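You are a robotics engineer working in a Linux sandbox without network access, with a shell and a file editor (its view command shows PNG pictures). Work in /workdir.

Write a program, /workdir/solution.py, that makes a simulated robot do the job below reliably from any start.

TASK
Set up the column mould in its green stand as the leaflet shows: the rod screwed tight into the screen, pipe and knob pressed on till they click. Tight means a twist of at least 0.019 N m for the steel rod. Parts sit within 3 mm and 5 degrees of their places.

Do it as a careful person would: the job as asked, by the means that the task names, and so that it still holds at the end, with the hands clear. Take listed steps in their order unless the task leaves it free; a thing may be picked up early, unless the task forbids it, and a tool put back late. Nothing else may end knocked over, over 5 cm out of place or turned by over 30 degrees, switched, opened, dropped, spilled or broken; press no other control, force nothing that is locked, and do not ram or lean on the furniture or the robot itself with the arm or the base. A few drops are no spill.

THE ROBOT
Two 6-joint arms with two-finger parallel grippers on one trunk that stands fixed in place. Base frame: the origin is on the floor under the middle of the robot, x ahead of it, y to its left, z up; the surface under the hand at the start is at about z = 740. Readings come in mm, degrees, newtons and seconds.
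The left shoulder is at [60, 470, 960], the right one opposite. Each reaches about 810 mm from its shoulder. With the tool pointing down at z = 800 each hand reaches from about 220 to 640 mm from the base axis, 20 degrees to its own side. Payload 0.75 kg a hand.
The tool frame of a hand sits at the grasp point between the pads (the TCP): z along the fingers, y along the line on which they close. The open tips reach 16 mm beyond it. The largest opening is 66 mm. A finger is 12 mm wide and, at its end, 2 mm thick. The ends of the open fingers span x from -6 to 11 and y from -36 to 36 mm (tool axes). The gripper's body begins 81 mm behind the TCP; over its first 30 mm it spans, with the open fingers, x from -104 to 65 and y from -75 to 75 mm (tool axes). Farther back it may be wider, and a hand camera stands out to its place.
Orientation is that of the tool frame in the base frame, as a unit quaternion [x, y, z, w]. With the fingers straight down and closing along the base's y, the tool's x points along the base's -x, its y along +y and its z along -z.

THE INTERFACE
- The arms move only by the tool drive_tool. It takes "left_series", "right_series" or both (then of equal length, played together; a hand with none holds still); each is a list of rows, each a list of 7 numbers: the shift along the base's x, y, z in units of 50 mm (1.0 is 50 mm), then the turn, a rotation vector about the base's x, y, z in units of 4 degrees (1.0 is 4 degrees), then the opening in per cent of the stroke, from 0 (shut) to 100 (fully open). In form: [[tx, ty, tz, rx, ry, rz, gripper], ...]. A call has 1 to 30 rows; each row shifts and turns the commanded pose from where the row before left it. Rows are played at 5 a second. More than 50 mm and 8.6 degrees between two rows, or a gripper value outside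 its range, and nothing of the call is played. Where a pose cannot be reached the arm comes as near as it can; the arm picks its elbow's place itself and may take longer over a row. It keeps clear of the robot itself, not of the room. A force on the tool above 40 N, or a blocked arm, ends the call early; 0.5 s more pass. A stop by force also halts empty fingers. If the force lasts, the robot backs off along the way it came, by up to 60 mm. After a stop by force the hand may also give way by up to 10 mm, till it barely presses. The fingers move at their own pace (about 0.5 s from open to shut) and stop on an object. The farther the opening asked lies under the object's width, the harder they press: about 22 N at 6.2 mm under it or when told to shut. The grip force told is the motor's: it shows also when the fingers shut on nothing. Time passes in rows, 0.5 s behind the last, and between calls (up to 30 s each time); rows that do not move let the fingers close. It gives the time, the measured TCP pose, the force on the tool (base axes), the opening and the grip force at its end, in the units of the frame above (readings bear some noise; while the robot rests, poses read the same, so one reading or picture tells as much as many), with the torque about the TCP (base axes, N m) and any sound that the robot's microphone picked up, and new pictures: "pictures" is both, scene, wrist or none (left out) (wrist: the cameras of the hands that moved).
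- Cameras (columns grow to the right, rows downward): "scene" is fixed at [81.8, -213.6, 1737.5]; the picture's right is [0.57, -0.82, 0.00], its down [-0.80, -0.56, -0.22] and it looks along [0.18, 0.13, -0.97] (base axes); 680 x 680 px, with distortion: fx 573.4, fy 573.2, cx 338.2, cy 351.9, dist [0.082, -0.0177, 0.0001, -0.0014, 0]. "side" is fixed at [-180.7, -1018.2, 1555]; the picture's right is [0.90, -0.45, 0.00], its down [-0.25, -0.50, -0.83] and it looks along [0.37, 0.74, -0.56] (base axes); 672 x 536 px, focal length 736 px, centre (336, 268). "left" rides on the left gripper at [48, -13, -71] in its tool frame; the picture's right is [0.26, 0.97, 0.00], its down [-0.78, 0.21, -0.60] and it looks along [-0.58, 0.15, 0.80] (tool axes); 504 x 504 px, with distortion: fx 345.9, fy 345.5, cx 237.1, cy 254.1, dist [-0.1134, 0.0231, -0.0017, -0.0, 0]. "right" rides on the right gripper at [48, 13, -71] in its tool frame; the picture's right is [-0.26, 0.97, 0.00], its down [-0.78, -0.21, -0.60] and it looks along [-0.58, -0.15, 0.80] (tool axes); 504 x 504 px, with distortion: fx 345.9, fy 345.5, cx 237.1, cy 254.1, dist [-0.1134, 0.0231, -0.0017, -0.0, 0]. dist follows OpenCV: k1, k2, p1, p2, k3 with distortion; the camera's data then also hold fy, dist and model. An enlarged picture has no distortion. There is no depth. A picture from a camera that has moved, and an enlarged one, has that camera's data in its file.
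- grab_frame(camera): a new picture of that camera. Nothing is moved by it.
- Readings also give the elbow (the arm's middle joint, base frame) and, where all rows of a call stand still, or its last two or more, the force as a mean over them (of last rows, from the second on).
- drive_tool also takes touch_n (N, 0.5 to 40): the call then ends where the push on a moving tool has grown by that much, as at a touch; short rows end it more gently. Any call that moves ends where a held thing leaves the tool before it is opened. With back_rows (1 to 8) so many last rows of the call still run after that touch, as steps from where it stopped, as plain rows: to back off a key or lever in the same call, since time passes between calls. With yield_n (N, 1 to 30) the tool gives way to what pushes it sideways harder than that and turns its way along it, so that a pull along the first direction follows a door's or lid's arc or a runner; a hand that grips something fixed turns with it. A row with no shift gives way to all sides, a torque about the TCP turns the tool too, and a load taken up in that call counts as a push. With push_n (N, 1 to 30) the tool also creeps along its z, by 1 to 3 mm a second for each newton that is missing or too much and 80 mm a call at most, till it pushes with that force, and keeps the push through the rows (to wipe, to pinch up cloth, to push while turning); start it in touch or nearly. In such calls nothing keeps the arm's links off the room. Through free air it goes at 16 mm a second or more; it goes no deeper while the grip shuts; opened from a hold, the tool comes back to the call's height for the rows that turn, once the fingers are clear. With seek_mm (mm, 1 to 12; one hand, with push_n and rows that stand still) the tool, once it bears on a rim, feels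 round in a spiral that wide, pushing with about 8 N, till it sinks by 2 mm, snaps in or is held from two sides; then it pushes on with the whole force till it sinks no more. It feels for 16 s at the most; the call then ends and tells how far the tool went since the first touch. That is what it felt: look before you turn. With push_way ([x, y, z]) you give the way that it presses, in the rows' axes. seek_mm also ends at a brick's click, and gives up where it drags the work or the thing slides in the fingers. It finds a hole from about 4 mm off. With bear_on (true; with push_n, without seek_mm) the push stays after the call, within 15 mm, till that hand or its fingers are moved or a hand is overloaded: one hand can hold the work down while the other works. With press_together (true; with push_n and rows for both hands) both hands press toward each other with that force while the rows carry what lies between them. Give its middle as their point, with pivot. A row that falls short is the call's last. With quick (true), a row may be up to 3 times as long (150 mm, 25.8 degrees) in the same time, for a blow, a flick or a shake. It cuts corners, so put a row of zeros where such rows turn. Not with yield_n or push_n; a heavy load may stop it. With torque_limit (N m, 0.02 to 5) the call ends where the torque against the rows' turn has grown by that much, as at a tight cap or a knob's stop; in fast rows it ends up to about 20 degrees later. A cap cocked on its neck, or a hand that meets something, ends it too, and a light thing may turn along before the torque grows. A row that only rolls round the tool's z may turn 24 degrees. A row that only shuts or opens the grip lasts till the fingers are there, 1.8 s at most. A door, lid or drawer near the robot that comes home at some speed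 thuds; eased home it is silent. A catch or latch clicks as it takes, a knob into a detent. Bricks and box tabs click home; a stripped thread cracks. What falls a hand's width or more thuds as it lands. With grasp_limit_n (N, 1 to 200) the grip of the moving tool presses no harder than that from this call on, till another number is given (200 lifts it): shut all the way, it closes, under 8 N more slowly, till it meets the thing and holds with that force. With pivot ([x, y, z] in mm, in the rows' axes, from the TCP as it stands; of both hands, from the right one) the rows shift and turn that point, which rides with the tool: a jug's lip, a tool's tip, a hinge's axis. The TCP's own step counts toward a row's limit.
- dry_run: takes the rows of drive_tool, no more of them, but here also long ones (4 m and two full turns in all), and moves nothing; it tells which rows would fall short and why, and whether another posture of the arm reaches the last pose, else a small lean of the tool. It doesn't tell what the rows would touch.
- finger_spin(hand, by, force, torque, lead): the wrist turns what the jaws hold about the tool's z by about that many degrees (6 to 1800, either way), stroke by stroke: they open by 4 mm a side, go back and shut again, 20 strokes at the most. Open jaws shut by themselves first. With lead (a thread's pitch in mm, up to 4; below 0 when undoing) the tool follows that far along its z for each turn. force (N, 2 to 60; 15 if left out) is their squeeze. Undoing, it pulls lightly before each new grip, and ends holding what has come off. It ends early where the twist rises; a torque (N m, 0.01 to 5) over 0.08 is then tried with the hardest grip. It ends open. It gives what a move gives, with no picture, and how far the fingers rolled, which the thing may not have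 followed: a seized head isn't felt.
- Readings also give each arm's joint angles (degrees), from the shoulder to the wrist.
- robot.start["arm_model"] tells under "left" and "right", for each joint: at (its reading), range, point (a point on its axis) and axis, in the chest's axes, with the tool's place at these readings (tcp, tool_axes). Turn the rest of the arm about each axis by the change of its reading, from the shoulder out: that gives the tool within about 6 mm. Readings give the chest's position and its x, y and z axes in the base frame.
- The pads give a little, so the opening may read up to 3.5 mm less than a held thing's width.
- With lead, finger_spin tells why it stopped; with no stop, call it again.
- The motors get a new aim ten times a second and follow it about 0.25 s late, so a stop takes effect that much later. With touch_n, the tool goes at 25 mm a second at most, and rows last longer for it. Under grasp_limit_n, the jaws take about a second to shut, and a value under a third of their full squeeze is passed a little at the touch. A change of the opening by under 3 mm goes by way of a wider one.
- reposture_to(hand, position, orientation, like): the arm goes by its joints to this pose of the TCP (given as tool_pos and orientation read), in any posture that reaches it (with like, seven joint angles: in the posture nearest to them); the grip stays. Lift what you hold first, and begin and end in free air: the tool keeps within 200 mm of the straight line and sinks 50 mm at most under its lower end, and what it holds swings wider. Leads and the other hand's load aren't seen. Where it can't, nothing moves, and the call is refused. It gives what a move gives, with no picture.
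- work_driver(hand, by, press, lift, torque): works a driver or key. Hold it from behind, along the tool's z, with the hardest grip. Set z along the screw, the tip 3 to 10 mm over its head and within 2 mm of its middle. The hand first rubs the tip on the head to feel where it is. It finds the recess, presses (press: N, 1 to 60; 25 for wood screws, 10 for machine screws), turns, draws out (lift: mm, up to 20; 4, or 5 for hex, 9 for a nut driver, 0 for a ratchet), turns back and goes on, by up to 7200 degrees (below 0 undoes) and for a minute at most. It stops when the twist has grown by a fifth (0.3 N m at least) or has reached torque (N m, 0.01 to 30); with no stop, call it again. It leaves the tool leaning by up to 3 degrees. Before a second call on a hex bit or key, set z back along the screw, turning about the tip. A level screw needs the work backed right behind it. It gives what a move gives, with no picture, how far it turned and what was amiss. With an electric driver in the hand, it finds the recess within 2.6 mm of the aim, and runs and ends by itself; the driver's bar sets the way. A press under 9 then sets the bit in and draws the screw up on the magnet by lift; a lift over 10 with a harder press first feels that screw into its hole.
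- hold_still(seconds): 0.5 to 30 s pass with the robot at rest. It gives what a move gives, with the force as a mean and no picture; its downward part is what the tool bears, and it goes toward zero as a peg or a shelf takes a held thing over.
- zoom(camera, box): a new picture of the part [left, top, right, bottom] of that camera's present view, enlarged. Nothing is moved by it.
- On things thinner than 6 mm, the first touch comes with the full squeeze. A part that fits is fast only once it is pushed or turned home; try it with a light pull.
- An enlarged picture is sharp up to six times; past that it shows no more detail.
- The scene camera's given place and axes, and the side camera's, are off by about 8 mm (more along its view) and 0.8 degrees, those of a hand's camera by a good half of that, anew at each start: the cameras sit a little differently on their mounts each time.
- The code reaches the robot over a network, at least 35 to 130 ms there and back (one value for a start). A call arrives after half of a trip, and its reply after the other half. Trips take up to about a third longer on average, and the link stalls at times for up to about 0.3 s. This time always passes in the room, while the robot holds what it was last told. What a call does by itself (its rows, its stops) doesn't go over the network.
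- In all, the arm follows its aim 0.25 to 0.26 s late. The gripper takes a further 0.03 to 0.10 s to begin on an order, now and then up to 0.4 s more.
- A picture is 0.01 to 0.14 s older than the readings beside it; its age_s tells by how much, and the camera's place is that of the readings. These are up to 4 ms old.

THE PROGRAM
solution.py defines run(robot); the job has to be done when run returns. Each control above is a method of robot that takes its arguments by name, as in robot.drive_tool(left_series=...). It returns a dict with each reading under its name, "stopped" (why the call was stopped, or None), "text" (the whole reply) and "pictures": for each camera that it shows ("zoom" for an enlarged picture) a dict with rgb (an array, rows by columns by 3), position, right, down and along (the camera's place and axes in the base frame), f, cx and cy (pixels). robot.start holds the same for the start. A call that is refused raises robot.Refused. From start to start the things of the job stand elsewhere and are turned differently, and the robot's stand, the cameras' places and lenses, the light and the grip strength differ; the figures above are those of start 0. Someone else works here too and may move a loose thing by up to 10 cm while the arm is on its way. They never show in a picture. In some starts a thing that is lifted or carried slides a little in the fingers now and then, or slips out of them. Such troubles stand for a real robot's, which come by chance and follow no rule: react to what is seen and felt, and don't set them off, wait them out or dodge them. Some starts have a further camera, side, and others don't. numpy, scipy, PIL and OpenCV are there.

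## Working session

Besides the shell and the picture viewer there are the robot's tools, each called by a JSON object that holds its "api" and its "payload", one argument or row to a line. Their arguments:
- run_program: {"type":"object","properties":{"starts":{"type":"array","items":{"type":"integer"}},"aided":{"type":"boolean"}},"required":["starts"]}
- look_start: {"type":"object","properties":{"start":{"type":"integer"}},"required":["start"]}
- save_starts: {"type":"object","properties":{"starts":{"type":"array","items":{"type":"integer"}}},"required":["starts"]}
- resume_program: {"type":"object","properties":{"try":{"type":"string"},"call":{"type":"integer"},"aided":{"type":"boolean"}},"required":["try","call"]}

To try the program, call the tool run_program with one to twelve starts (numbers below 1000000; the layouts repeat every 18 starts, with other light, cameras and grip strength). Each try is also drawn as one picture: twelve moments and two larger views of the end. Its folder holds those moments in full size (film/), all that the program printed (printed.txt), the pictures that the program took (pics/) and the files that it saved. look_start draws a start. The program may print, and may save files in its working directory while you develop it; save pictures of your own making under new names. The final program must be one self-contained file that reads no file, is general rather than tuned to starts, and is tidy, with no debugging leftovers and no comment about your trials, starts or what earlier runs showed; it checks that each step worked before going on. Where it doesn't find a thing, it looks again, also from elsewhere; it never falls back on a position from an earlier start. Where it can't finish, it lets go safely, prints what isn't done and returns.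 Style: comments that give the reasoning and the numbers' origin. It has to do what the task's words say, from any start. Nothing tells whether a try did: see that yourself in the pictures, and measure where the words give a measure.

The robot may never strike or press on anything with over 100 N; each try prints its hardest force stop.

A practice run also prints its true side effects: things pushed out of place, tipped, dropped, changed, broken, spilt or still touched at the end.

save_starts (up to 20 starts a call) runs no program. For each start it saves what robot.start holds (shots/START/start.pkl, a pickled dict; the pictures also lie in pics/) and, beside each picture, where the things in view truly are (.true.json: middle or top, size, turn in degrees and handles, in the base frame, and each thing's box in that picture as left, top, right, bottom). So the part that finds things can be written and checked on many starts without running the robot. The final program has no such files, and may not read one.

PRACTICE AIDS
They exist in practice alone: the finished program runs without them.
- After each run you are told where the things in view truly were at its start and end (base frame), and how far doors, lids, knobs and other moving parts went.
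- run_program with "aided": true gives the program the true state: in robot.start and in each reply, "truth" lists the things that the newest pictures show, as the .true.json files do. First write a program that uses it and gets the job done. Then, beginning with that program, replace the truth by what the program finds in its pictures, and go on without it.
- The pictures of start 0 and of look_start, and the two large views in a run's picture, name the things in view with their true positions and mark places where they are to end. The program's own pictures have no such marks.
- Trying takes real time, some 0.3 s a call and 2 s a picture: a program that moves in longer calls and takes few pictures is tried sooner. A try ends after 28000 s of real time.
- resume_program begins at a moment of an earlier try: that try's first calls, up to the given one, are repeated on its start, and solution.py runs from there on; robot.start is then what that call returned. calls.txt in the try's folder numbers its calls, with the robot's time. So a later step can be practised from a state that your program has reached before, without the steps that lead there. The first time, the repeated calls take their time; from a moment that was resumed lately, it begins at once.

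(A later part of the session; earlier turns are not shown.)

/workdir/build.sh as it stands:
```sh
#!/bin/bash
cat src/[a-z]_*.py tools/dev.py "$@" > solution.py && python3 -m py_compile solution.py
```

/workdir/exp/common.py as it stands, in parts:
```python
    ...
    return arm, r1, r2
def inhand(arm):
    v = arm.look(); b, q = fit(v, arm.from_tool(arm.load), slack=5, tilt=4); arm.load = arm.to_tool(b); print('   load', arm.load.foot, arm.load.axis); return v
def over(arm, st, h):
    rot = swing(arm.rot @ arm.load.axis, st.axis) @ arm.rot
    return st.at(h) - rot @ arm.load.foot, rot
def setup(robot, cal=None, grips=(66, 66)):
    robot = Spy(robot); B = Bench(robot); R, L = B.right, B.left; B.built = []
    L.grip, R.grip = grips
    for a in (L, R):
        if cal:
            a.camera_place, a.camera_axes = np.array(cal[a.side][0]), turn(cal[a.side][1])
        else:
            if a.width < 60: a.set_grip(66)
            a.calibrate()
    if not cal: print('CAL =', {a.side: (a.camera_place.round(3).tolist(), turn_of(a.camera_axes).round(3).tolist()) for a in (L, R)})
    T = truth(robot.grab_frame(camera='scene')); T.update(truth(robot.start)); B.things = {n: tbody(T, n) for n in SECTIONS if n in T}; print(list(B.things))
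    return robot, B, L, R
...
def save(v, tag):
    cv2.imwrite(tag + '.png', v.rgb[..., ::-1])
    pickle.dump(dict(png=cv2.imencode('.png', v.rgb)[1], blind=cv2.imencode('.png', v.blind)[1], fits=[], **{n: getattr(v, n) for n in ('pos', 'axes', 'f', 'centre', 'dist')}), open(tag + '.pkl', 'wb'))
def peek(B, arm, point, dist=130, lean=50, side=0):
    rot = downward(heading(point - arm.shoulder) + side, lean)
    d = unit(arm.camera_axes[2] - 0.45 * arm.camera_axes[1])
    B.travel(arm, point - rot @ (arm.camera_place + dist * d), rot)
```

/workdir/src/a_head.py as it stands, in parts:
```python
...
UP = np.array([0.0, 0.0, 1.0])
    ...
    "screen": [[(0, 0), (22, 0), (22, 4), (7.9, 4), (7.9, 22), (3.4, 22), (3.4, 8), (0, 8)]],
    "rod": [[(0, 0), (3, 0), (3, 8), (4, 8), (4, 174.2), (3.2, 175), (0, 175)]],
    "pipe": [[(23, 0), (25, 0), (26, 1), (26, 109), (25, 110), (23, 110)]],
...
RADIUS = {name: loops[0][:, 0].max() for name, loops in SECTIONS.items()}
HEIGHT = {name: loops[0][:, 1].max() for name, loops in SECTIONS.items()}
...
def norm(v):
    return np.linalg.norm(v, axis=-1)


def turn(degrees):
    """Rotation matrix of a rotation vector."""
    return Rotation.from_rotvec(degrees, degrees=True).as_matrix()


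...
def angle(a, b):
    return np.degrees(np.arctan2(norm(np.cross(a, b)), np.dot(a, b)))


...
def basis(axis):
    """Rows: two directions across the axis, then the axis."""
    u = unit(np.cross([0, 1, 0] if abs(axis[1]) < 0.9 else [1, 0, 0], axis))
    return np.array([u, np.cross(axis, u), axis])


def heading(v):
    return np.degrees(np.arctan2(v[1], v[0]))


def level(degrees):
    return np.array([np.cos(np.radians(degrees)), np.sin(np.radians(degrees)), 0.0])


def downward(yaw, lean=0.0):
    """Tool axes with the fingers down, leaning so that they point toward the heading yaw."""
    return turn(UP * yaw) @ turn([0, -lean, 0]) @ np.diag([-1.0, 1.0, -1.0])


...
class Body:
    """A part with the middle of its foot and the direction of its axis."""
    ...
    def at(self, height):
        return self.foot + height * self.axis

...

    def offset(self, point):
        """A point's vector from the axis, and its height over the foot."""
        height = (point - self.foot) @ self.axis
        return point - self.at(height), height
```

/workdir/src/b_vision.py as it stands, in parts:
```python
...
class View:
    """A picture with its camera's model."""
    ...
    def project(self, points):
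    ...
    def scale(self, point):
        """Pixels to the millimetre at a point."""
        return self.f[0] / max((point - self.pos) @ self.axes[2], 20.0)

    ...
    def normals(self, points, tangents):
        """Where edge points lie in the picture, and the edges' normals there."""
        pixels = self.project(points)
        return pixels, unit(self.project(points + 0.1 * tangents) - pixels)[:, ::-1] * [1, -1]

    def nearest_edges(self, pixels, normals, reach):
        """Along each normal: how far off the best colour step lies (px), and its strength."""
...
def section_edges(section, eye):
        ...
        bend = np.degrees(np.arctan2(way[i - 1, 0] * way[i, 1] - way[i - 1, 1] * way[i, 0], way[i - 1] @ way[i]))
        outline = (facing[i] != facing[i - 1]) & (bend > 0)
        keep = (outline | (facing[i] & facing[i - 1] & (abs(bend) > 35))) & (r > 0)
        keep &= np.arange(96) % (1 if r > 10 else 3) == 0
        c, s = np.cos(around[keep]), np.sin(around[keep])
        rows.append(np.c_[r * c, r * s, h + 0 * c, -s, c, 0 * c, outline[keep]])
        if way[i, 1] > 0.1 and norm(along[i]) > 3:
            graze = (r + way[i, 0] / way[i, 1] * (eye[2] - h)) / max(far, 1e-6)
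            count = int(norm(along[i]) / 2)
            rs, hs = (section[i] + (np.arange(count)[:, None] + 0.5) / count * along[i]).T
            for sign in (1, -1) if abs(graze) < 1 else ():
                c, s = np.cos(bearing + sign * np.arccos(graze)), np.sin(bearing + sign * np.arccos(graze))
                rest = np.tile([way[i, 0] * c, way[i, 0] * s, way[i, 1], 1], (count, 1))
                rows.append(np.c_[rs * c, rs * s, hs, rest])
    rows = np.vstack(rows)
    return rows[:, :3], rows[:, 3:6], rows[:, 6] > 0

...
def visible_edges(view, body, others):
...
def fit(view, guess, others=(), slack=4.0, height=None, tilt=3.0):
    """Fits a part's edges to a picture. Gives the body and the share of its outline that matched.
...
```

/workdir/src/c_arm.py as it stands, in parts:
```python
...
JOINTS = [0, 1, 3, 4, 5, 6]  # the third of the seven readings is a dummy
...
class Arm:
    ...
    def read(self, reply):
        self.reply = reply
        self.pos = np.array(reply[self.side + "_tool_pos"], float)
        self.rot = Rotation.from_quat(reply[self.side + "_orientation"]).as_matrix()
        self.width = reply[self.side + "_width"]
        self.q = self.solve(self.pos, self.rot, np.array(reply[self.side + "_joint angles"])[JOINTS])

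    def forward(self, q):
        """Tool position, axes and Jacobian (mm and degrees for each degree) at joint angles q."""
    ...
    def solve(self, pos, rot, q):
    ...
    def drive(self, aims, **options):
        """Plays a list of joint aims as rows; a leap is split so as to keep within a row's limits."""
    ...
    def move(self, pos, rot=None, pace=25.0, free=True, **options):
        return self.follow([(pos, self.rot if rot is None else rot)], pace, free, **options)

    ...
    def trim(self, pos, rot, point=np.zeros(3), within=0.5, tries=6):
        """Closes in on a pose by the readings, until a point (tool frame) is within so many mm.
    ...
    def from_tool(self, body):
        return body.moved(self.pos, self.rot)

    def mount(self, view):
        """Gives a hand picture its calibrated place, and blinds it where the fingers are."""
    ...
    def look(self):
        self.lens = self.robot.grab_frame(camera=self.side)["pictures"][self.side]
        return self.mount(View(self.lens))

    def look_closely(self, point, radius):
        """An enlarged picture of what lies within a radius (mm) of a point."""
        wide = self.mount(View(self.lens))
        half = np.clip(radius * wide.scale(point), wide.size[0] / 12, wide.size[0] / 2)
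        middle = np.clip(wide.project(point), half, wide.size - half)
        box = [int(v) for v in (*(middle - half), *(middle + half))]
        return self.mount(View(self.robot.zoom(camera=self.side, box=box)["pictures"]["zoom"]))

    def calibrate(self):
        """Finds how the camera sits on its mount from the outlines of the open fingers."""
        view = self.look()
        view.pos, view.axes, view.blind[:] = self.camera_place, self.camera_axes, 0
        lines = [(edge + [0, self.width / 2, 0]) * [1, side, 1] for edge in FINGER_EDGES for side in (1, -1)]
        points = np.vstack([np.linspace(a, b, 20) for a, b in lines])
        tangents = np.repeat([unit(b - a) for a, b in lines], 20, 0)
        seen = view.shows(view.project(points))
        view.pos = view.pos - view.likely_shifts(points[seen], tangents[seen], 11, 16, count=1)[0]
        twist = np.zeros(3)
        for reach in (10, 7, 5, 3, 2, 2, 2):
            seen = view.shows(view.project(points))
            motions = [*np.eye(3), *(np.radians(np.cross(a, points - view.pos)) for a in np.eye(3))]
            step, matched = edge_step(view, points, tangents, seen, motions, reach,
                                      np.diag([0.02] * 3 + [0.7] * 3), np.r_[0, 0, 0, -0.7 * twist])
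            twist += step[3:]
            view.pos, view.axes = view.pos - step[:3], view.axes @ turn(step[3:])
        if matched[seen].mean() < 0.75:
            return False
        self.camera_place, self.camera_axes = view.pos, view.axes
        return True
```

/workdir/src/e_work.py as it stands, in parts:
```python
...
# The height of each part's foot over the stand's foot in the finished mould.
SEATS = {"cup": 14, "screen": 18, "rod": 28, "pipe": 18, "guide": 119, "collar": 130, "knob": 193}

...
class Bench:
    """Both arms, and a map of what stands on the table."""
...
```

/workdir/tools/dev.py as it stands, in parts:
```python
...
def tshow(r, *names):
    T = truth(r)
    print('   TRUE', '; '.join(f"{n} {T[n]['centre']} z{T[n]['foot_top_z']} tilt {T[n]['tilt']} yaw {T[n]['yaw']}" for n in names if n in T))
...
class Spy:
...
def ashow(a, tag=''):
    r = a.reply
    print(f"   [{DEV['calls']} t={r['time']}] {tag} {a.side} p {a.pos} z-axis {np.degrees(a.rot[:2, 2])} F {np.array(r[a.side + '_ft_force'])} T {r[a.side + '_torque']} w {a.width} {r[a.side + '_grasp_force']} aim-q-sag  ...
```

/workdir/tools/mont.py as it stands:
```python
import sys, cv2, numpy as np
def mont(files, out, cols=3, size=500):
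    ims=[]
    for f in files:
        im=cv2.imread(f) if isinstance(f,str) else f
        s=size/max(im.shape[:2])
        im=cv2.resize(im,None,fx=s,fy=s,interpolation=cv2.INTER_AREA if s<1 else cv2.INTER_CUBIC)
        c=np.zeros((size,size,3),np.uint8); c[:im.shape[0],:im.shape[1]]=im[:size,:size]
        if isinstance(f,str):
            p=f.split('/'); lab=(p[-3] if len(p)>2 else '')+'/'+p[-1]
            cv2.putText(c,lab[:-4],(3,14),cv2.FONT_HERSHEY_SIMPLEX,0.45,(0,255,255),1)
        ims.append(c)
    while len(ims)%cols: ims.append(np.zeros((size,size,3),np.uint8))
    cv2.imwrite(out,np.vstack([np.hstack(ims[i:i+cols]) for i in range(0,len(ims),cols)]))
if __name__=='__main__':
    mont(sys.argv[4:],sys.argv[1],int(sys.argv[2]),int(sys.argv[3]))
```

```bash
cd /workdir && cat > show.sh <<'EOF'
#!/bin/bash
d=${D:-$(ls -d runs/* | tail -1)}; echo $d; cut -c1-${W:-260} $d/printed.txt | grep -v '^\.\.\.' | grep -v '^ *$'
python3 tools/mont.py tmp/a.png ${1:-4} ${2:-330} $(ls $d/v*.jpg $d/*.png 2>/dev/null | grep -v film.png)
EOF
chmod +x show.sh; ./show.sh 4 380
```

```text
runs/013_start15
CAL = {'left': ([55.055, -10.24, -70.287], [31.005, 23.892, -72.071]), 'right': ([44.519, 10.069, -61.218], [25.643, 33.213, -100.827])}
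['stand', 'cup', 'screen', 'rod', 'pipe', 'guide', 'collar', 'knob', 'holder']
   v0006 fit rod [ 418.83 -169.9   751.46] tilt [-0.04  0.39] q 0.82 moved [ 0.83 -4.9  -4.54]
   v0008 fit rod [ 419.51 -168.87  752.81] tilt [0.01 0.28] q 0.86 moved [0.68 1.03 1.35]
   [14 t=104.4] at grasp right p [ 419.8 -167.8  918.5] z-axis [ 0.29 -0.14] F [ 1.8  1.1 -0.4] T [0.08, 0.0, -0.04] w 33.8 0.0 aim-q-sag [-0.05  0.01  0.2  -0.1  -0.12 -0.11]
   [15 t=105.7] gripped right p [ 419.8 -167.8  918.5] z-axis [ 0.29 -0.14] F [2.2 1.1 0.6] T [0.08, 0.04, -0.01] w 6.8 33.5 aim-q-sag [-0.05  0.01  0.2  -0.1  -0.12 -0.11]
   [16 t=108.3]  right p [ 419.2 -168.   964.4] z-axis [-0.06 -0.51] F [-1.3 -1.  -9. ] T [0.2, -0.33, 0.01] w 7.0 32.7 aim-q-sag [-0.02 -1.   -0.2  -0.09  0.12 -0.12]
   TRUE rod [417.0, -165.0, 889.0] z[802.0, 977.0] tilt 0 yaw -91.0; holder [418.0, -165.0, 764.0] z[740.0, 788.0] tilt 0 yaw -90.0
   v0017 fit rod [ 417.52 -170.91  791.6 ] tilt [0.88 1.04] q 0.93 moved [-0.37 -0.76 -7.12]
   load [  2.04  -0.08 172.82] [-0.02 -0.   -1.  ]
   v0018 fit rod [ 417.24 -171.12  793.19] tilt [0.32 0.76] q 0.95 moved [-0.28 -0.21  1.59]
   v0020 fit rod [ 300.05 -128.41  864.93] tilt [-0.34 -0.56] q 0.91 moved [ 0.06 -0.19  2.96]
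   load [  2.12  -0.23 169.86] [-0.  0. -1.]
   v0022 fit rod [ 312.6  -154.13  858.16] tilt [-1.43 -0.01] q 0.72 moved [ 12.55 -25.72  -6.77]
   v0023 fit rod [ 311.33 -155.42  861.35] tilt [-1.43 -0.42] q 0.52 moved [-1.27 -1.29  3.19]
```

View /workdir/tmp/a.png

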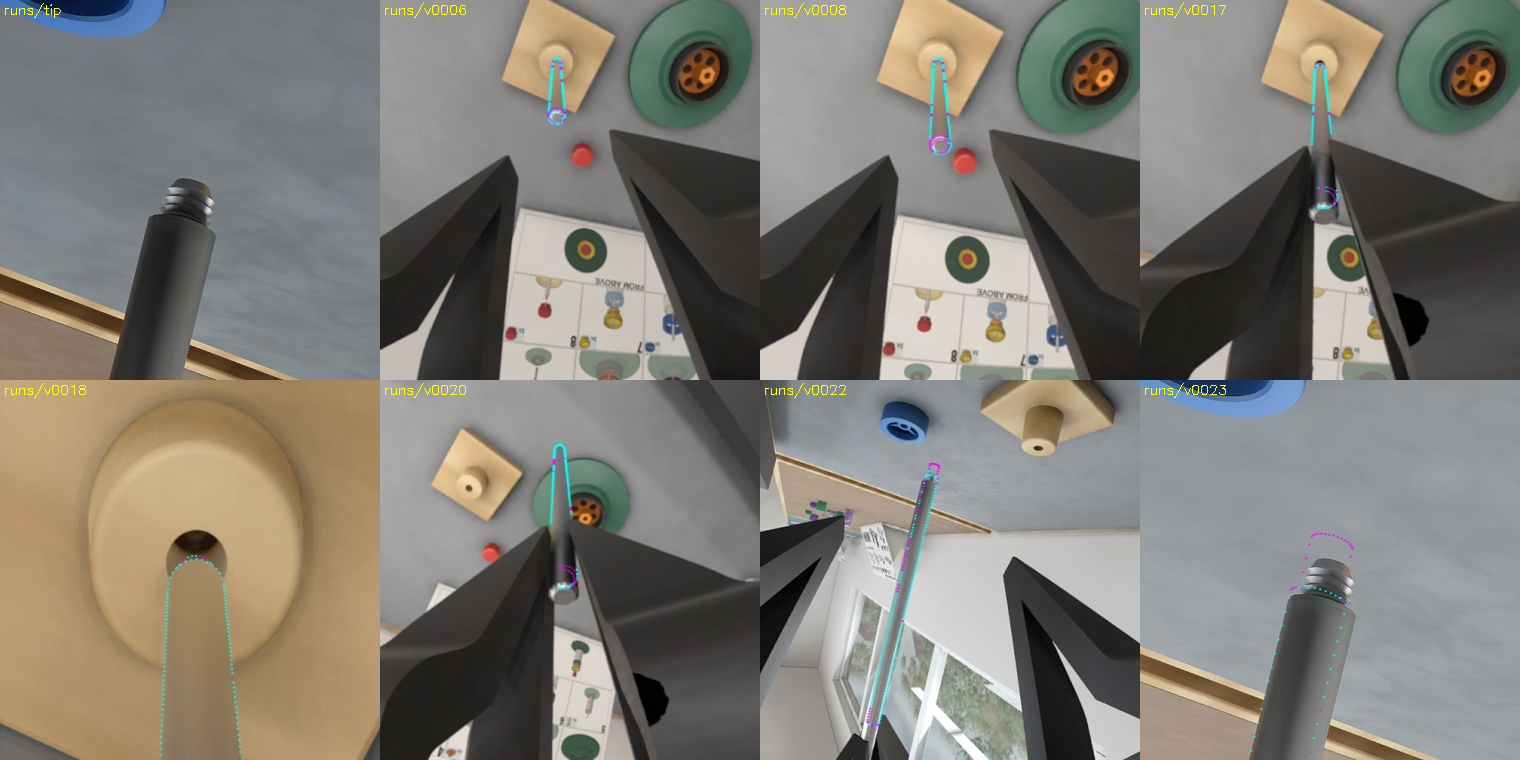

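```bash
cd /workdir && cat > tools/off.py <<'EOF'
import glob
exec(''.join(open(f).read() for f in sorted(glob.glob('/workdir/src/[a-z]_*.py'))))
import pickle
np.set_printoptions(precision=2, suppress=True, linewidth=200)
def loadv(f):
    d = pickle.load(open(f, 'rb')); v = View.__new__(View)
    v.rgb = cv2.imdecode(d['png'], 1); v.blind = cv2.imdecode(d['blind'], 0)
    for n in ('pos', 'axes', 'f', 'centre', 'dist'): setattr(v, n, d[n])
    v.size = np.array(v.rgb.shape[1::-1]); v.smooth = cv2.GaussianBlur(v.rgb.astype(np.float32), (0, 0), 0.7)
    v.fits = [(Body(*g), [Body(*x) for x in o], a, k, Body(*b), s) for g, o, a, k, b, s in d['fits']]
    return v
def overlay(v, bodies, k=2, box=None, gamma=0.7, dots=True):
    im = cv2.resize((255 * (v.rgb[..., ::-1] / 255) ** gamma).astype(np.uint8), None, fx=k, fy=k, interpolation=cv2.INTER_CUBIC)
    for b in bodies:
        p, t, o = visible_edges(v, b, [x for x in bodies if x is not b])
        if not len(p): continue
        px, nr = v.normals(p, t); off, st = v.nearest_edges(px, nr, 2)
        for a, g, ol in zip(px, (np.abs(off) < 1) & (st > 2.5), o):
            cv2.circle(im, tuple(np.rint(((a + .5) * k - .5) * 16).astype(int)), 20 if ol else 12, (255, 255, 0) if g else (255, 0, 255), -1, cv2.LINE_AA, 4)
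    if box is not None: im = im[max(0,int(box[1] * k)):int(box[3] * k), max(0,int(box[0] * k)):int(box[2] * k)]
    return im
def around(v, b, m=1.3):
    px = np.clip(v.project(visible_edges(v, b, [])[0]), 0, v.size); c = (px.min(0) + px.max(0)) / 2; h = (px.max(0) - px.min(0)).max() / 2 * m
    return (*(c - h), *(c + h))
import sys; sys.path.insert(0, '/workdir/tools')
from mont import mont
EOF
cat > exp/o.py <<'EOF'
exec(open('tools/off.py').read())
v=loadv('runs/013_start15/tip.pkl'); b=loadv('runs/013_start15/v0023.pkl').fits[0][4]
print('view angle', angle(b.at(8)-v.pos,-b.axis), v.scale(b.foot))
a=overlay(v,[],3,(160,190,340,370))
v=loadv('runs/013_start15/v0020.pkl'); c=overlay(v,[],6,(195,220,285,310))
v=loadv('runs/013_start15/v0008.pkl'); d=overlay(v,[],3,(150,40,330,220))
mont([a,c,d],'tmp/a.png',3,540)
EOF
python3 exp/o.py
```

```text
view angle 71.34789627621234 9.463290653534612
```

View /workdir/tmp/a.png

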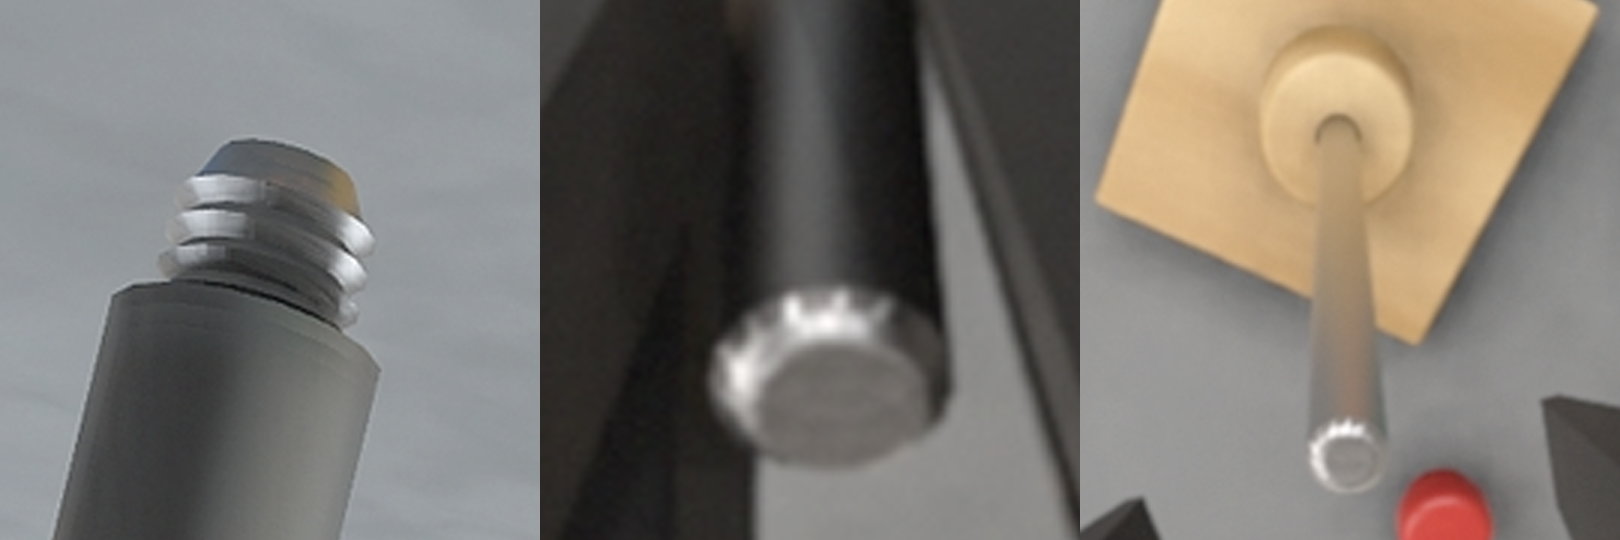

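```bash
cd /workdir && python3 - <<'EOF'
s=open('src/a_head.py').read()
s=s.replace('[[(0, 0), (3, 0), (3, 8), (4, 8), (4, 174.2), (3.2, 175), (0, 175)]]','[[(0, 0), (2.1, 0), (3, 1.5), (3, 5), (4, 5), (4, 173.9), (2.9, 175), (0, 175)]]')
open('src/a_head.py','w').write(s)
s=open('src/b_vision.py').read()
s=s.replace('count = int(norm(along[i]) / 2)','count = min(int(norm(along[i]) / 2), 24)')
open('src/b_vision.py','w').write(s)
s=open('src/c_arm.py').read()
old=s[s.index('    def look_closely'):s.index('    def calibrate')]
new='''    def look_closely(self, *bodies):
        """An enlarged picture that frames these parts."""
        wide = self.mount(View(self.lens))
        points = np.vstack([b.surface(margin=6) for b in bodies])
        pixels = np.clip(wide.project(points), 0, wide.size)
        half = np.clip(np.ptp(pixels, axis=0).max() / 2, wide.size[0] / 12, wide.size[0] / 2)
        middle = np.clip((pixels.min(0) + pixels.max(0)) / 2, half, wide.size - half)
        box = [int(v) for v in (*(middle - half), *(middle + half))]
        return self.mount(View(self.robot.zoom(camera=self.side, box=box)["pictures"]["zoom"]))

'''
s=s.replace(old,new); open('src/c_arm.py','w').write(s)
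s=open('src/a_head.py').read()
s=s.replace('''    def offset(self, point):''','''    def surface(self, margin=0.0):
        """Points on a cylinder round the part."""
        ring = np.array([level(a) for a in range(0, 360, 20)]) @ basis(self.axis) * (RADIUS[self.name] + margin)
        return np.vstack([ring + self.at(h) for h in np.linspace(0, HEIGHT[self.name], 4)])

    def offset(self, point):''')
open('src/a_head.py','w').write(s)
s=open('src/e_work.py').read()
s=s.replace('"rod": 28','"rod": 35').replace('"knob": 193','"knob": 200'); open('src/e_work.py','w').write(s)
s=open('exp/common.py').read()
s=s.replace("turn(cal[a.side][1])","turn(cal[a.side][1]); a.look()")
s=s.replace("v = arm.look(); b, q = fit(v, arm.from_tool(arm.load), slack=5, tilt=4)","v = arm.look_closely(arm.from_tool(arm.load), *also); b, q = fit(v, arm.from_tool(arm.load), others, slack=5, tilt=4)").replace("def inhand(arm):","def inhand(arm, also=(), others=()):")
s+="""
CAL = {'left': ([55.055, -10.24, -70.287], [31.005, 23.892, -72.071]), 'right': ([44.519, 10.069, -61.218], [25.643, 33.213, -100.827])}
def tt(robot, *names, cam='right'):
    tshow(robot.last, *names)
"""
open('exp/common.py','w').write(s)
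EOF
cat > exp/t2.py <<'EOF'
def run(robot):
    robot, B, L, R = setup(robot, CAL, (66, 0)); B.things.pop('rod', None)
    R.load = Body('rod', np.array([2, -.2, 166.]), -UP); inhand(R)
    sc = Body('screen', np.array([362, -28, 756.]), UP); rot = downward(heading(sc.foot - R.shoulder))
    R.move(sc.at(60) - rot @ R.load.foot, rot)
    R.move(sc.at(36) - rot @ R.load.foot - 12 * rot[:, 0], rot, 8)
    cup = Body('cup', sc.at(-4), UP)
    v = inhand(R, [cup]); sc, q = fit(v, sc, [cup, R.from_tool(R.load)], slack=10)
    v = R.look_closely(cup); cup, q = fit(v, Body('cup', sc.at(-4), sc.axis), [sc, R.from_tool(R.load)], slack=6); sc, q = fit(v, sc, [cup, R.from_tool(R.load)])
    R.move(*over(R, sc, 27), 5); R.trim(*over(R, sc, 25), R.load.foot, 0.5, 12); ashow(R); print('   off', sc.offset(R.from_tool(R.load).foot))
    tt(robot, 'rod', 'screen')
    for h in (22, 19, 14, 9):
        R.move(*over(R, sc, h), 2, free=False); ashow(R); print('   off', h, sc.offset(R.from_tool(R.load).foot)); tt(robot, 'rod', 'screen')
    v = R.look_closely(cup); sc, q = fit(v, sc, [cup, R.from_tool(R.load)]);  print('   off', h, sc.offset(R.from_tool(R.load).foot))
    peek(B, L, sc.at(22), 170, 55); v = L.look(); b, q = fit(v, Body('stand', sc.at(-18), UP), [cup], slack=30)
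    save(L.look_closely(Body('screen', b.at(28), UP)), 'side')
    print('.' * 3000)
EOF
./build.sh exp/common.py exp/t2.py; tail -1 runs/013_start15/calls.txt | cut -c1-150
```

```text
86 123.6 s drive_tool
```

{"api": "resume_program", "payload": {
  "try": "013_start15",
  "call": 86,
  "aided": true
}}

```text
start 15: the program ran to its end; ended at 148 s after 24 calls; force stops 1, the hardest at 42 N; side effects: col rod is still touched; picture: runs/014_start15/film.png
truly, at the start (base frame, mm): iron stand middle [364.0, -25.0, 752.0], turned -90.0 degrees; end cup middle [326.0, 93.0, 753.0], turned 173.0 degrees; flower screen middle [326.0, -186.0, 751.0], turned 174.0 degrees; rod guide middle [331.0, -308.0, 750.0], turned 101.0 degrees; pouring collar middle [440.0, 206.0, 760.0], turned 81.0 degrees; steel rod middle [418.0, -165.0, 843.0], turned -90.0 degrees; mould pipe middle [273.0, 345.0, 795.0], turned -169.0 degrees; pull knob middle [509.0, -87.0, 751.0], turned -145.0 degrees; rod holder middle [418.0, -165.0, 764.0], turned -90.0 degrees; column mould leaflet middle [691.0, 96.0, 873.0], turned -81.0 degrees
truly, at the end (base frame, mm): iron stand middle [364.0, -25.0, 752.0], turned -90.0 degrees; end cup middle [364.0, -26.0, 768.0], turned -161.0 degrees; flower screen middle [368.0, -29.0, 770.0], turned -134.0 degrees; rod guide middle [331.0, -308.0, 750.0], turned 101.0 degrees; pouring collar middle [440.0, 206.0, 760.0], turned 81.0 degrees; steel rod middle [373.0, -35.0, 868.0], turned -75.0 degrees; mould pipe middle [273.0, 345.0, 795.0], turned -169.0 degrees; pull knob middle [509.0, -87.0, 751.0], turned -145.0 degrees; rod holder middle [418.0, -165.0, 764.0], turned -90.0 degrees; column mould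 leaflet middle [691.0, 96.0, 873.0], turned -81.0 degrees
.....................................................................................................................................................................................................................................................................................................................................................................................................................................................................................................................................................................................................................................................................................................................................................................................................................................................................................................................................................................................................................................................................................................................................................................................................................................................................................................................................................................................................................................................................................................................................................................................................................................................................................................................................................................................................................................................................................................................................................................................................................................................................................................................................................................................................................................................................................................................................................................................................................................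..............................................................................................................................................................
```

```bash
cd /workdir && ./show.sh 3 450
```

```text
runs/014_start15
['stand', 'cup', 'screen', 'rod', 'pipe', 'guide', 'collar', 'knob', 'holder']
   v0004 fit rod [ 297.65 -130.41  872.32] tilt [ 0.12 -0.03] q 0.95 moved [-0.63 -0.9   2.43]
   load [  3.07  -0.19 163.56] [-0.01  0.   -1.  ]
   v0007 fit rod [366.34 -21.67 791.59] tilt [0.74 1.13] q 0.90 moved [-0.14 -0.24  0.11]
   load [  3.35  -0.21 163.45] [-0.01  0.   -1.  ]
   v0007 fit screen [360.86 -31.25 760.84] tilt [1.25 1.14] q 1.00 moved [-1.14 -3.25  4.84]
   v0008 fit cup [362.78 -33.79 753.99] tilt [0.66 1.16] q 0.97 moved [ 2.   -2.46 -2.85]
   v0008 fit screen [360.87 -31.39 760.13] tilt [0.9  1.31] q 0.90 moved [ 0.   -0.14 -0.71]
   [16 t=136.5]  right p [364.5 -26.3 948.5] z-axis [-0.4  -0.47] F [ 6.4  7.  -0.7] T [-0.39, 0.15, 0.03] w 6.7 33.4 aim-q-sag [-0.05 -0.    0.2  -0.06 -0.12 -0.12]
   off (array([ 0.39,  0.29, -0.01]), np.float64(24.99450229973637))
   TRUE rod [362.0, -23.0, 874.0] z[786.0, 961.0] tilt 0 yaw -75.0; screen [361.0, -23.0, 769.0] z[758.0, 780.0] tilt 0 yaw -134.0
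   [17 t=137.6]  right p [364.4 -24.9 946.9] z-axis [-0.2  -0.11] F [1.7 3.  0.7] T [0.18, -0.08, 0.04] w 6.7 33.2 aim-q-sag [-0.05  1.2   0.1  -0.16  0.33 -0.01]
   off 22 (array([ 0.88,  2.76, -0.08]), np.float64(23.425818550060008))
   TRUE rod [362.0, -21.0, 872.0] z[784.0, 959.0] tilt 0 yaw -75.0; screen [361.0, -23.0, 769.0] z[758.0, 780.0] tilt 0 yaw -134.0
   [18 t=139.0]  right p [363.9 -24.9 944.3] z-axis [-0.26 -0.01] F [1.6 1.5 0. ] T [0.16, -0.07, 0.0] w 6.7 33.2 aim-q-sag [-0.11  1.32 -0.03 -0.27  0.4  -0.17]
   off 19 (array([ 0.27,  3.11, -0.08]), np.float64(20.82005197036195))
   TRUE rod [362.0, -21.0, 869.0] z[782.0, 957.0] tilt 0 yaw -75.0; screen [361.0, -23.0, 769.0] z[758.0, 780.0] tilt 0 yaw -134.0
   [19 t=140.6]  right p [364.1 -24.3 941.5] z-axis [-0.15  0.05] F [11.6 18.6 11.2] T [-0.31, 0.26, 0.04] w 6.7 32.7 aim-q-sag [-0.19  1.23  0.55 -0.22  0.01 -0.21]
   off 14 (array([ 0.8 ,  3.93, -0.1 ]), np.float64(18.039328289919403))
   TRUE rod [362.0, -20.0, 867.0] z[779.0, 954.0] tilt 0 yaw -75.0; screen [361.0, -23.0, 769.0] z[757.0, 780.0] tilt 0 yaw -134.0
   [20 t=142.3]  right p [364.1 -24.2 941.4] z-axis [0.19 0.62] F [-3.6 -6.3  2.7] T [0.37, -0.27, 0.0] w 6.7 32.9 aim-q-sag [-0.18  1.9   0.28 -0.25  0.27 -0.2 ]
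   off 9 (array([ 1.79,  5.66, -0.16]), np.float64(17.965143195041588))
   TRUE rod [362.0, -20.0, 867.0] z[779.0, 954.0] tilt 0 yaw -75.0; screen [362.0, -23.0, 769.0] z[757.0, 780.0] tilt 0 yaw -134.0
   v0021 fit screen [361.13 -30.9  759.04] tilt [0.6  1.49] q 0.85 moved [ 0.27  0.5  -1.09]
   off 9 (array([ 1.61,  5.08, -0.15]), np.float64(19.047309443229118))
   [22 drive_tool t=148.0] stopped=stopped in row 23 (left hand): the force on the tool passed its limit at 42 N (the readings are from after the stop) (hand on the other arm); the commanded pose is now the measured one ['stops so far: 1, the hardest at 42 N',
   v0023 fit stand [360.94 -31.37 741.04] tilt [0. 0.] q 0.00 moved [0. 0. 0.]
```

View /workdir/tmp/a.png

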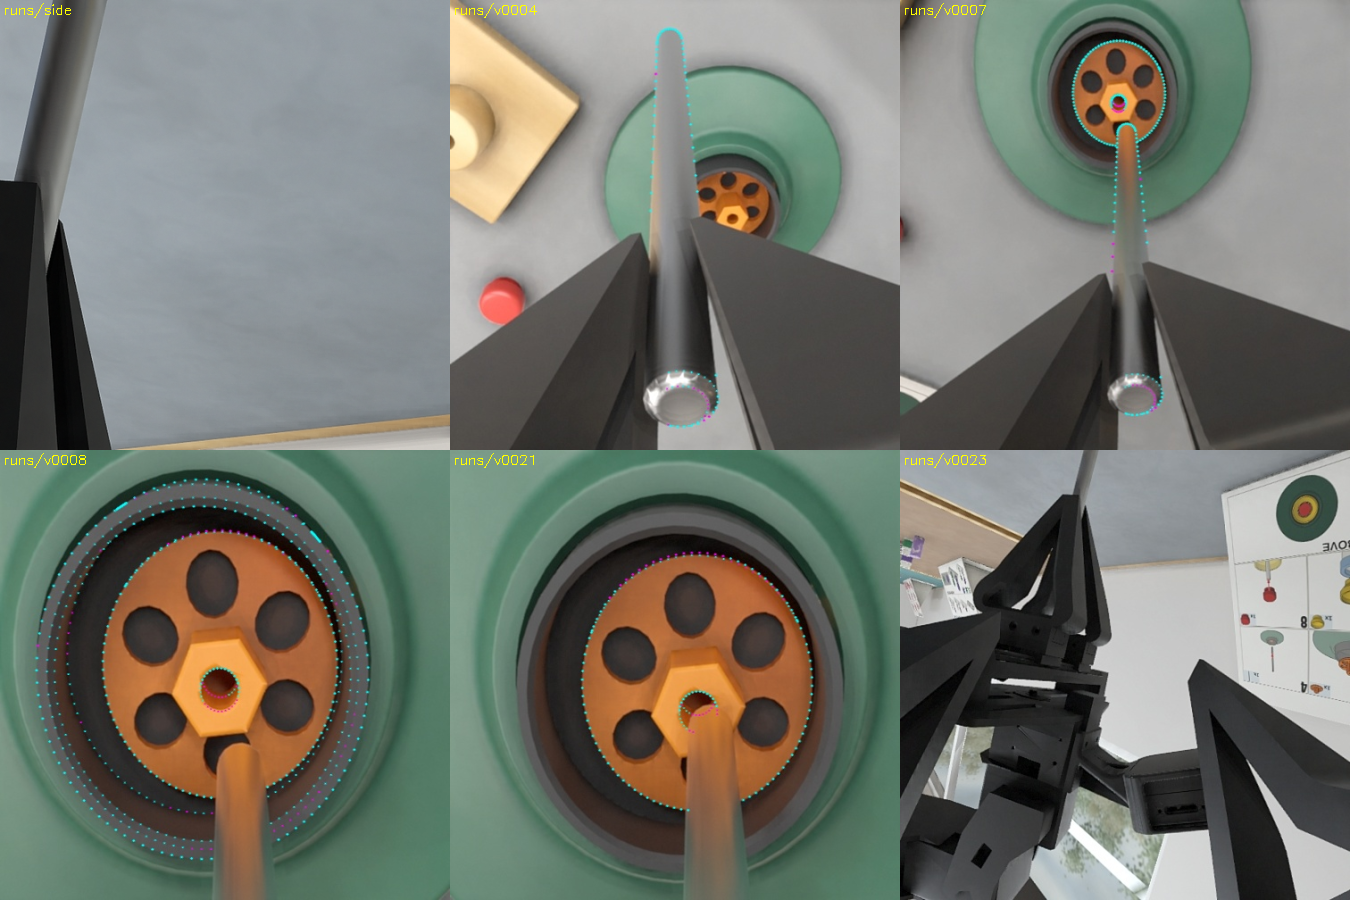

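```bash
cd /workdir && cat > exp/t3.py <<'EOF'
def run(robot):
    robot = Spy(robot); B = Bench(robot); R = B.right
    R.move(np.array([400, -150, 1000.]), downward(43)); 
    log = []
    def rec(tag):
        r = R.reply; J = R.forward(R.q)[2]
        tau = np.degrees(J[:3]).T @ np.array(r['right_ft_force']) / 1000 + J[3:].T @ np.array(r['right_torque'])
        log.append((tag, R.aim.copy(), R.q.copy(), tau, R.pos.copy(), R.rot.copy(), np.array(r['right_joint angles'])[JOINTS], r['right_orientation']))
    for i in range(5): R.drive([R.aim]); rec(0)
    d = np.array([1, 0, 1, 1, 1, 1]) * 0.05
    for s in (1, -1, -1, 1):
        for i in range(18): R.drive([R.aim + s * d]); rec(1)
    for i in range(5): R.drive([R.aim]); rec(0)
    for way in (-UP * 2, level(43) * 0.4, -level(43) * 0.4, level(133) * 0.4):
        for i in range(20):
            p, r, _ = R.forward(R.aim); R.drive([R.solve(p + way, r, R.aim)]); rec(2)
    pickle.dump(log, open('log.pkl', 'wb'))
EOF
./build.sh exp/t3.py; cat > exp/p.py <<'EOF'
import pickle,glob,numpy as np,cv2,sys
log=pickle.load(open(sorted(glob.glob('runs/*/log.pkl'))[-1],'rb'))
A,Q,T=(np.array([l[i] for l in log]) for i in (1,2,3))
W,H=1500,200
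im=np.full((6*H,W,3),255,np.uint8)
x=np.linspace(10,W-10,len(A))
for j in range(6):
    a=A[:,j]-A[0,j]; q=Q[:,j]-Q[0,j]; lo,hi=min(a.min(),q.min()),max(a.max(),q.max())
    t=T[:,j]
    for y,c in (((t-t.min())/np.ptp(t),(150,220,150)),((a-lo)/(hi-lo),(255,0,0)),((q-lo)/(hi-lo),(0,0,255))):
        pts=np.c_[x,j*H+H-8-y*(H-16)].astype(np.int32); cv2.polylines(im,[pts],False,c,1,cv2.LINE_AA)
        for p in pts: cv2.circle(im,tuple(p),2,c,-1)
    cv2.putText(im,f'j{j+1} span {hi-lo:.2f} tau {t.min():.2f}..{t.max():.2f}',(5,j*H+15),0,.5,(0,0,0)); cv2.line(im,(0,j*H),(W,j*H),(0,0,0))
cv2.imwrite('tmp/a.png',im)
print(log[0][-1],log[0][4])
EOF
```

```text
(no output)
```

{"api": "run_program", "payload": {
  "starts": [15],
  "aided": true
}}

```text
start 15: the program ran to its end; ended at 126 s after 163 calls; force stops 0; side effects: none; picture: runs/015_start15/film.png
truly, at the start (base frame, mm): iron stand middle [364.0, -25.0, 752.0], turned -90.0 degrees; end cup middle [326.0, 93.0, 753.0], turned 173.0 degrees; flower screen middle [326.0, -186.0, 751.0], turned 174.0 degrees; rod guide middle [331.0, -308.0, 750.0], turned 101.0 degrees; pouring collar middle [440.0, 206.0, 760.0], turned 81.0 degrees; steel rod middle [418.0, -165.0, 843.0], turned -90.0 degrees; mould pipe middle [273.0, 345.0, 795.0], turned -169.0 degrees; pull knob middle [509.0, -87.0, 751.0], turned -145.0 degrees; rod holder middle [418.0, -165.0, 764.0], turned -90.0 degrees; column mould leaflet middle [691.0, 96.0, 873.0], turned -81.0 degrees
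truly, at the end (base frame, mm): iron stand middle [364.0, -25.0, 752.0], turned -90.0 degrees; end cup middle [326.0, 93.0, 753.0], turned 173.0 degrees; flower screen middle [326.0, -186.0, 751.0], turned 174.0 degrees; rod guide middle [331.0, -308.0, 750.0], turned 101.0 degrees; pouring collar middle [440.0, 206.0, 760.0], turned 81.0 degrees; steel rod middle [418.0, -165.0, 843.0], turned -90.0 degrees; mould pipe middle [273.0, 345.0, 795.0], turned -169.0 degrees; pull knob middle [509.0, -87.0, 751.0], turned -145.0 degrees; rod holder middle [418.0, -165.0, 764.0], turned -90.0 degrees; column mould leaflet middle [691.0, 96.0, 873.0], turned -81.0 degrees
```

```bash
cd /workdir && python3 exp/p.py; cut -c1-200 $(ls -d runs/* | tail -1)/printed.txt | head
```

```text
[-0.365, 0.931, 0.005, -0.011] [ 399.7 -150.4  996. ]
```

View /workdir/tmp/a.png

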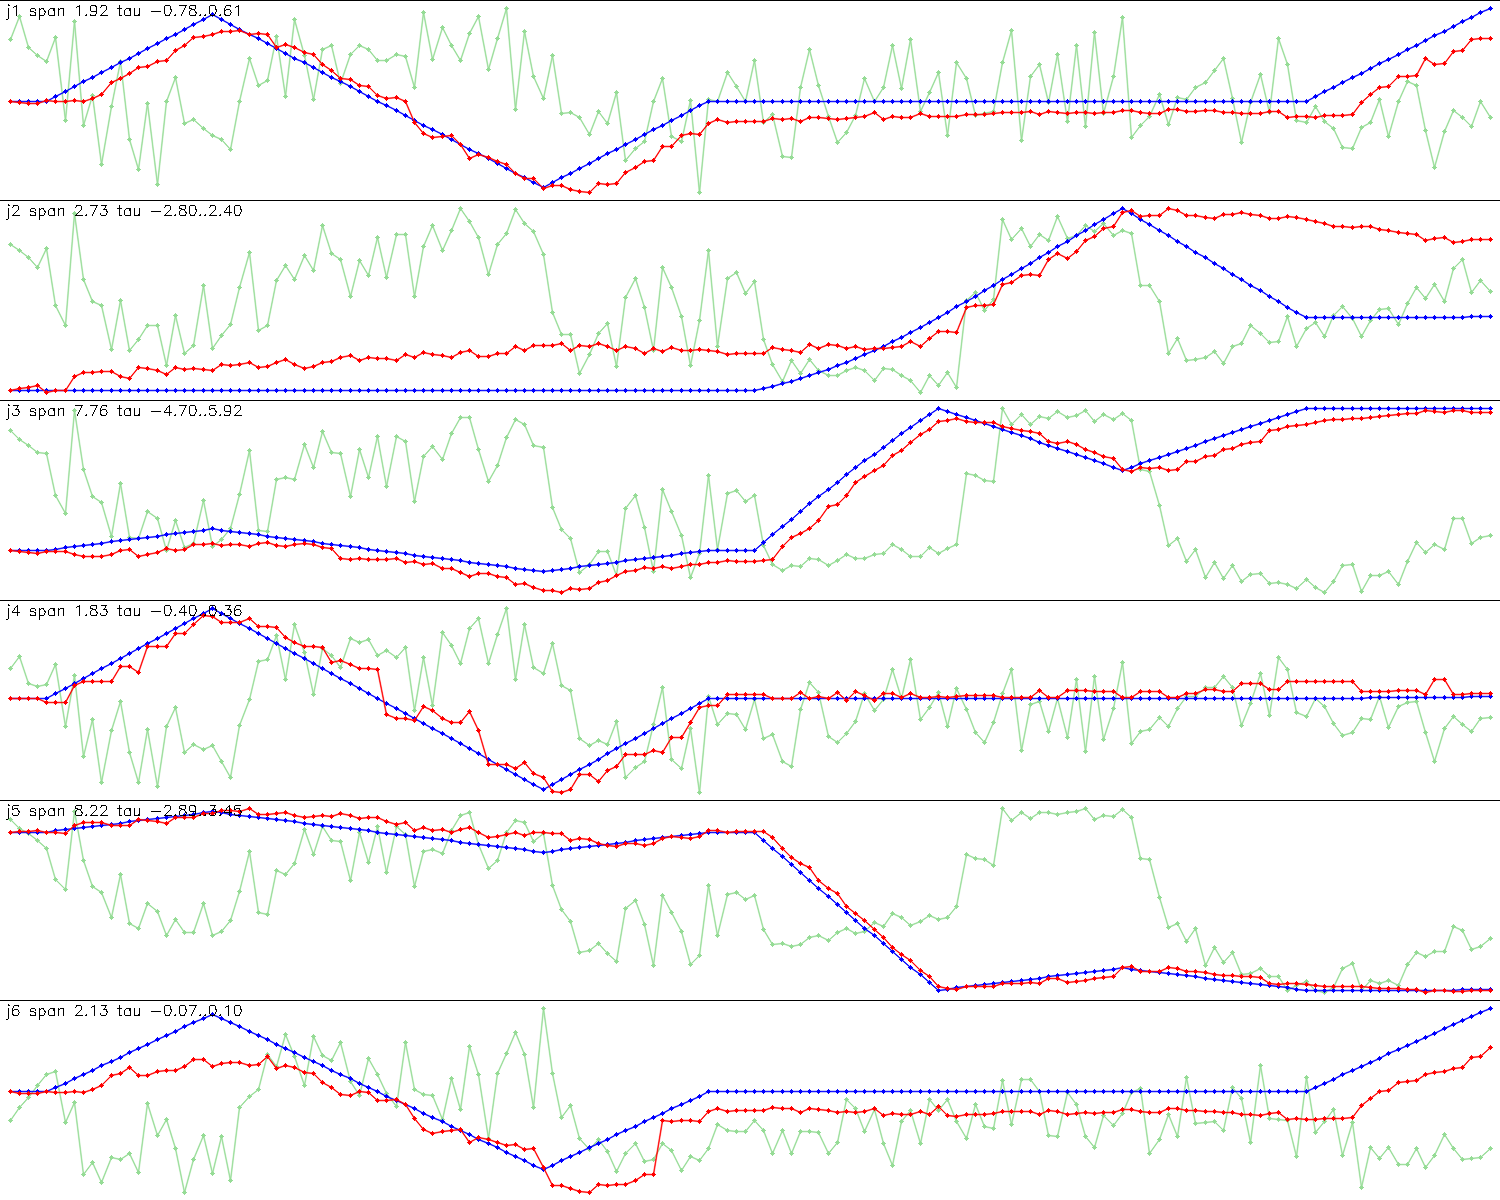

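```bash
cd /workdir && cat > exp/p2.py <<'EOF'
exec(open('tools/off.py').read())
log=pickle.load(open(sorted(glob.glob('runs/*/log.pkl'))[-1],'rb'))
M=np.array([level(43),level(133),UP])
P=np.array([l[4] for l in log])@M.T; Tp=np.array([l[4]+165*l[5][:,2] for l in log])@M.T
for k in range(4):
    s=slice(81+20*k,102+20*k)
    for n,X in (('tcp',P),('tip',Tp)):
        for j in range(3 if n=='tcp' else 2): print(k,n,'rtz'[j],(X[s,j]-X[s,j][0]).round(1))
EOF
python3 exp/p2.py
```

```text
0 tcp r [ 0.   0.   0.7  0.4  0.1  0.5  0.3  0.8 -0.1  0.3  0.6 -0.3 -0.3 -0.   0.3  0.1  0.3 -0.  -0.2  0.1  0.1]
0 tcp t [0.  0.  0.2 0.1 0.1 0.1 0.2 0.3 0.1 0.3 0.1 0.4 0.4 0.6 0.2 0.5 0.2 0.4 0.6 0.4 0.3]
0 tcp z [  0.   -0.1  -1.2  -3.6  -5.6  -6.2  -8.3  -9.7 -13.1 -13.5 -15.2 -18.1 -19.1 -20.6 -21.8 -24.  -25.1 -27.4 -28.8 -30.7 -33.3]
0 tip r [0.  0.  1.  0.7 0.4 1.2 0.7 1.9 0.2 1.  2.  0.4 0.7 1.3 2.1 1.8 2.4 1.8 1.9 2.1 2.2]
0 tip t [ 0.   0.   0.  -0.   0.   0.2  0.1  0.3  0.   0.4 -0.1  0.5  0.4  0.4  0.2  0.5  0.1  0.4  0.4  0.2  0.2]
1 tcp r [ 0.   0.  -0.1 -0.   0.1  0.1  0.2  0.5  0.6  1.   1.2  1.8  2.3  2.7  2.9  3.4  4.1  4.4  5.   5.1  5.8]
1 tcp t [ 0.   0.  -0.   0.3  0.3  0.3  0.4  0.4  0.4  0.4  0.4  0.4  0.4  0.4  0.5  0.5  0.6  0.5  0.5  0.5  0.5]
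1 tcp z [ 0.  -0.3 -0.5 -2.9 -3.  -3.  -3.1 -4.6 -4.5 -4.9 -4.8 -4.2 -4.5 -4.8 -4.7 -4.8 -5.  -4.8 -5.  -4.9 -4.2]
1 tip r [ 0.  -0.  -0.1 -1.1 -0.9 -0.9 -0.8 -1.3 -1.2 -0.7 -0.6  0.4  0.5  0.9  1.5  2.   2.7  3.1  3.7  3.8  4. ]
1 tip t [ 0.  -0.  -0.   0.3  0.3  0.3  0.4  0.4  0.4  0.4  0.4  0.6  0.4  0.4  0.6  0.7  0.7  0.7  0.7  0.7  0.5]
2 tcp r [ 0.   0.1  0.2  0.3  0.3  0.2  0.1 -0.9 -0.9 -1.5 -1.6 -2.5 -2.5 -3.4 -3.5 -3.6 -4.7 -4.8 -5.6 -5.7 -5.8]
2 tcp t [0.  0.  0.1 0.  0.  0.1 0.1 0.1 0.1 0.3 0.3 0.1 0.1 0.3 0.3 0.2 0.2 0.3 0.  0.1 0.1]
2 tcp z [ 0.   0.1  0.1  0.1  0.  -0.1 -0.3 -1.3 -1.4 -2.1 -2.3 -4.  -4.2 -5.4 -5.5 -5.6 -7.7 -7.8 -8.7 -8.8 -8.8]
2 tip r [ 0.   0.1  0.6  0.7  0.7  0.2  0.1 -1.2 -1.2 -2.1 -2.3 -3.9 -3.9 -5.4 -5.5 -5.6 -7.1 -7.2 -8.6 -8.7 -8.8]
2 tip t [0.  0.  0.3 0.2 0.2 0.1 0.1 0.2 0.2 0.5 0.5 0.2 0.2 0.7 0.7 0.6 0.4 0.5 0.5 0.6 0.6]
3 tcp r [ 0.  -0.2 -0.4 -0.6 -0.6 -0.6 -0.7 -0.8 -1.  -1.1 -1.2 -1.3 -1.4 -1.4 -1.5 -1.4 -1.5 -1.5 -1.3 -1.3 -1.3]
3 tcp t [ 0.  -0.1  0.1  0.1  0.1  0.2  0.8  1.5  2.2  2.2  3.1  3.1  3.2  4.5  4.5  4.6  5.1  5.2  6.1  6.3  6.3]
3 tcp z [ 0.  -0.2 -0.3 -0.2 -0.2 -0.2 -0.3 -0.6 -0.6 -0.6 -0.6 -0.6 -0.6 -0.4 -0.4 -0.4 -0.3 -0.2 -0.1  0.   0. ]
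3 tip r [ 0.  -0.2 -0.4 -0.6 -0.6 -0.6 -0.9 -0.9 -1.1 -1.2 -1.4 -1.4 -1.5 -1.2 -1.5 -1.4 -1.3 -1.3 -1.1 -1.1 -1.1]
3 tip t [ 0.  -0.1  0.1  0.1  0.1  0.2  0.5  1.2  1.9  1.9  2.8  2.8  2.9  4.   4.5  4.6  4.7  4.8  5.7  5.8  5.8]
```

```bash
cd /workdir && cat > exp/t3.py <<'EOF'
def run(robot):
    robot = Spy(robot); B = Bench(robot); R = B.right
    R.move(np.array([400, -150, 1000.]), downward(43)); 
    log = []
    def rec(tag):
        r = R.reply; J = R.forward(R.q)[2]
        tau = np.degrees(J[:3]).T @ np.array(r['right_ft_force']) / 1000 + J[3:].T @ np.array(r['right_torque'])
        log.append((tag, R.aim.copy(), R.q.copy(), tau, R.pos.copy(), R.rot.copy(), np.array(r['right_joint angles'])[JOINTS], r['right_orientation']))
    def go(a): R.drive([a + [0, 0, 0, 0, 0, 3], a])
    for i in range(5): go(R.aim); rec(0)
    d = np.array([1, 0, 1, 1, 1, 1]) * 0.05
    for s in (1, -1, -1, 1):
        for i in range(18): go(R.aim + s * d); rec(1)
    for i in range(5): go(R.aim); rec(0)
    for way in (-UP * 2, level(43) * 0.4, -level(43) * 0.4, level(133) * 0.4):
        for i in range(20):
            p, r, _ = R.forward(R.aim); go(R.solve(p + way, r, R.aim)); rec(2)
    pickle.dump(log, open('log.pkl', 'wb'))
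EOF
./build.sh exp/t3.py
```

```text
(no output)
```

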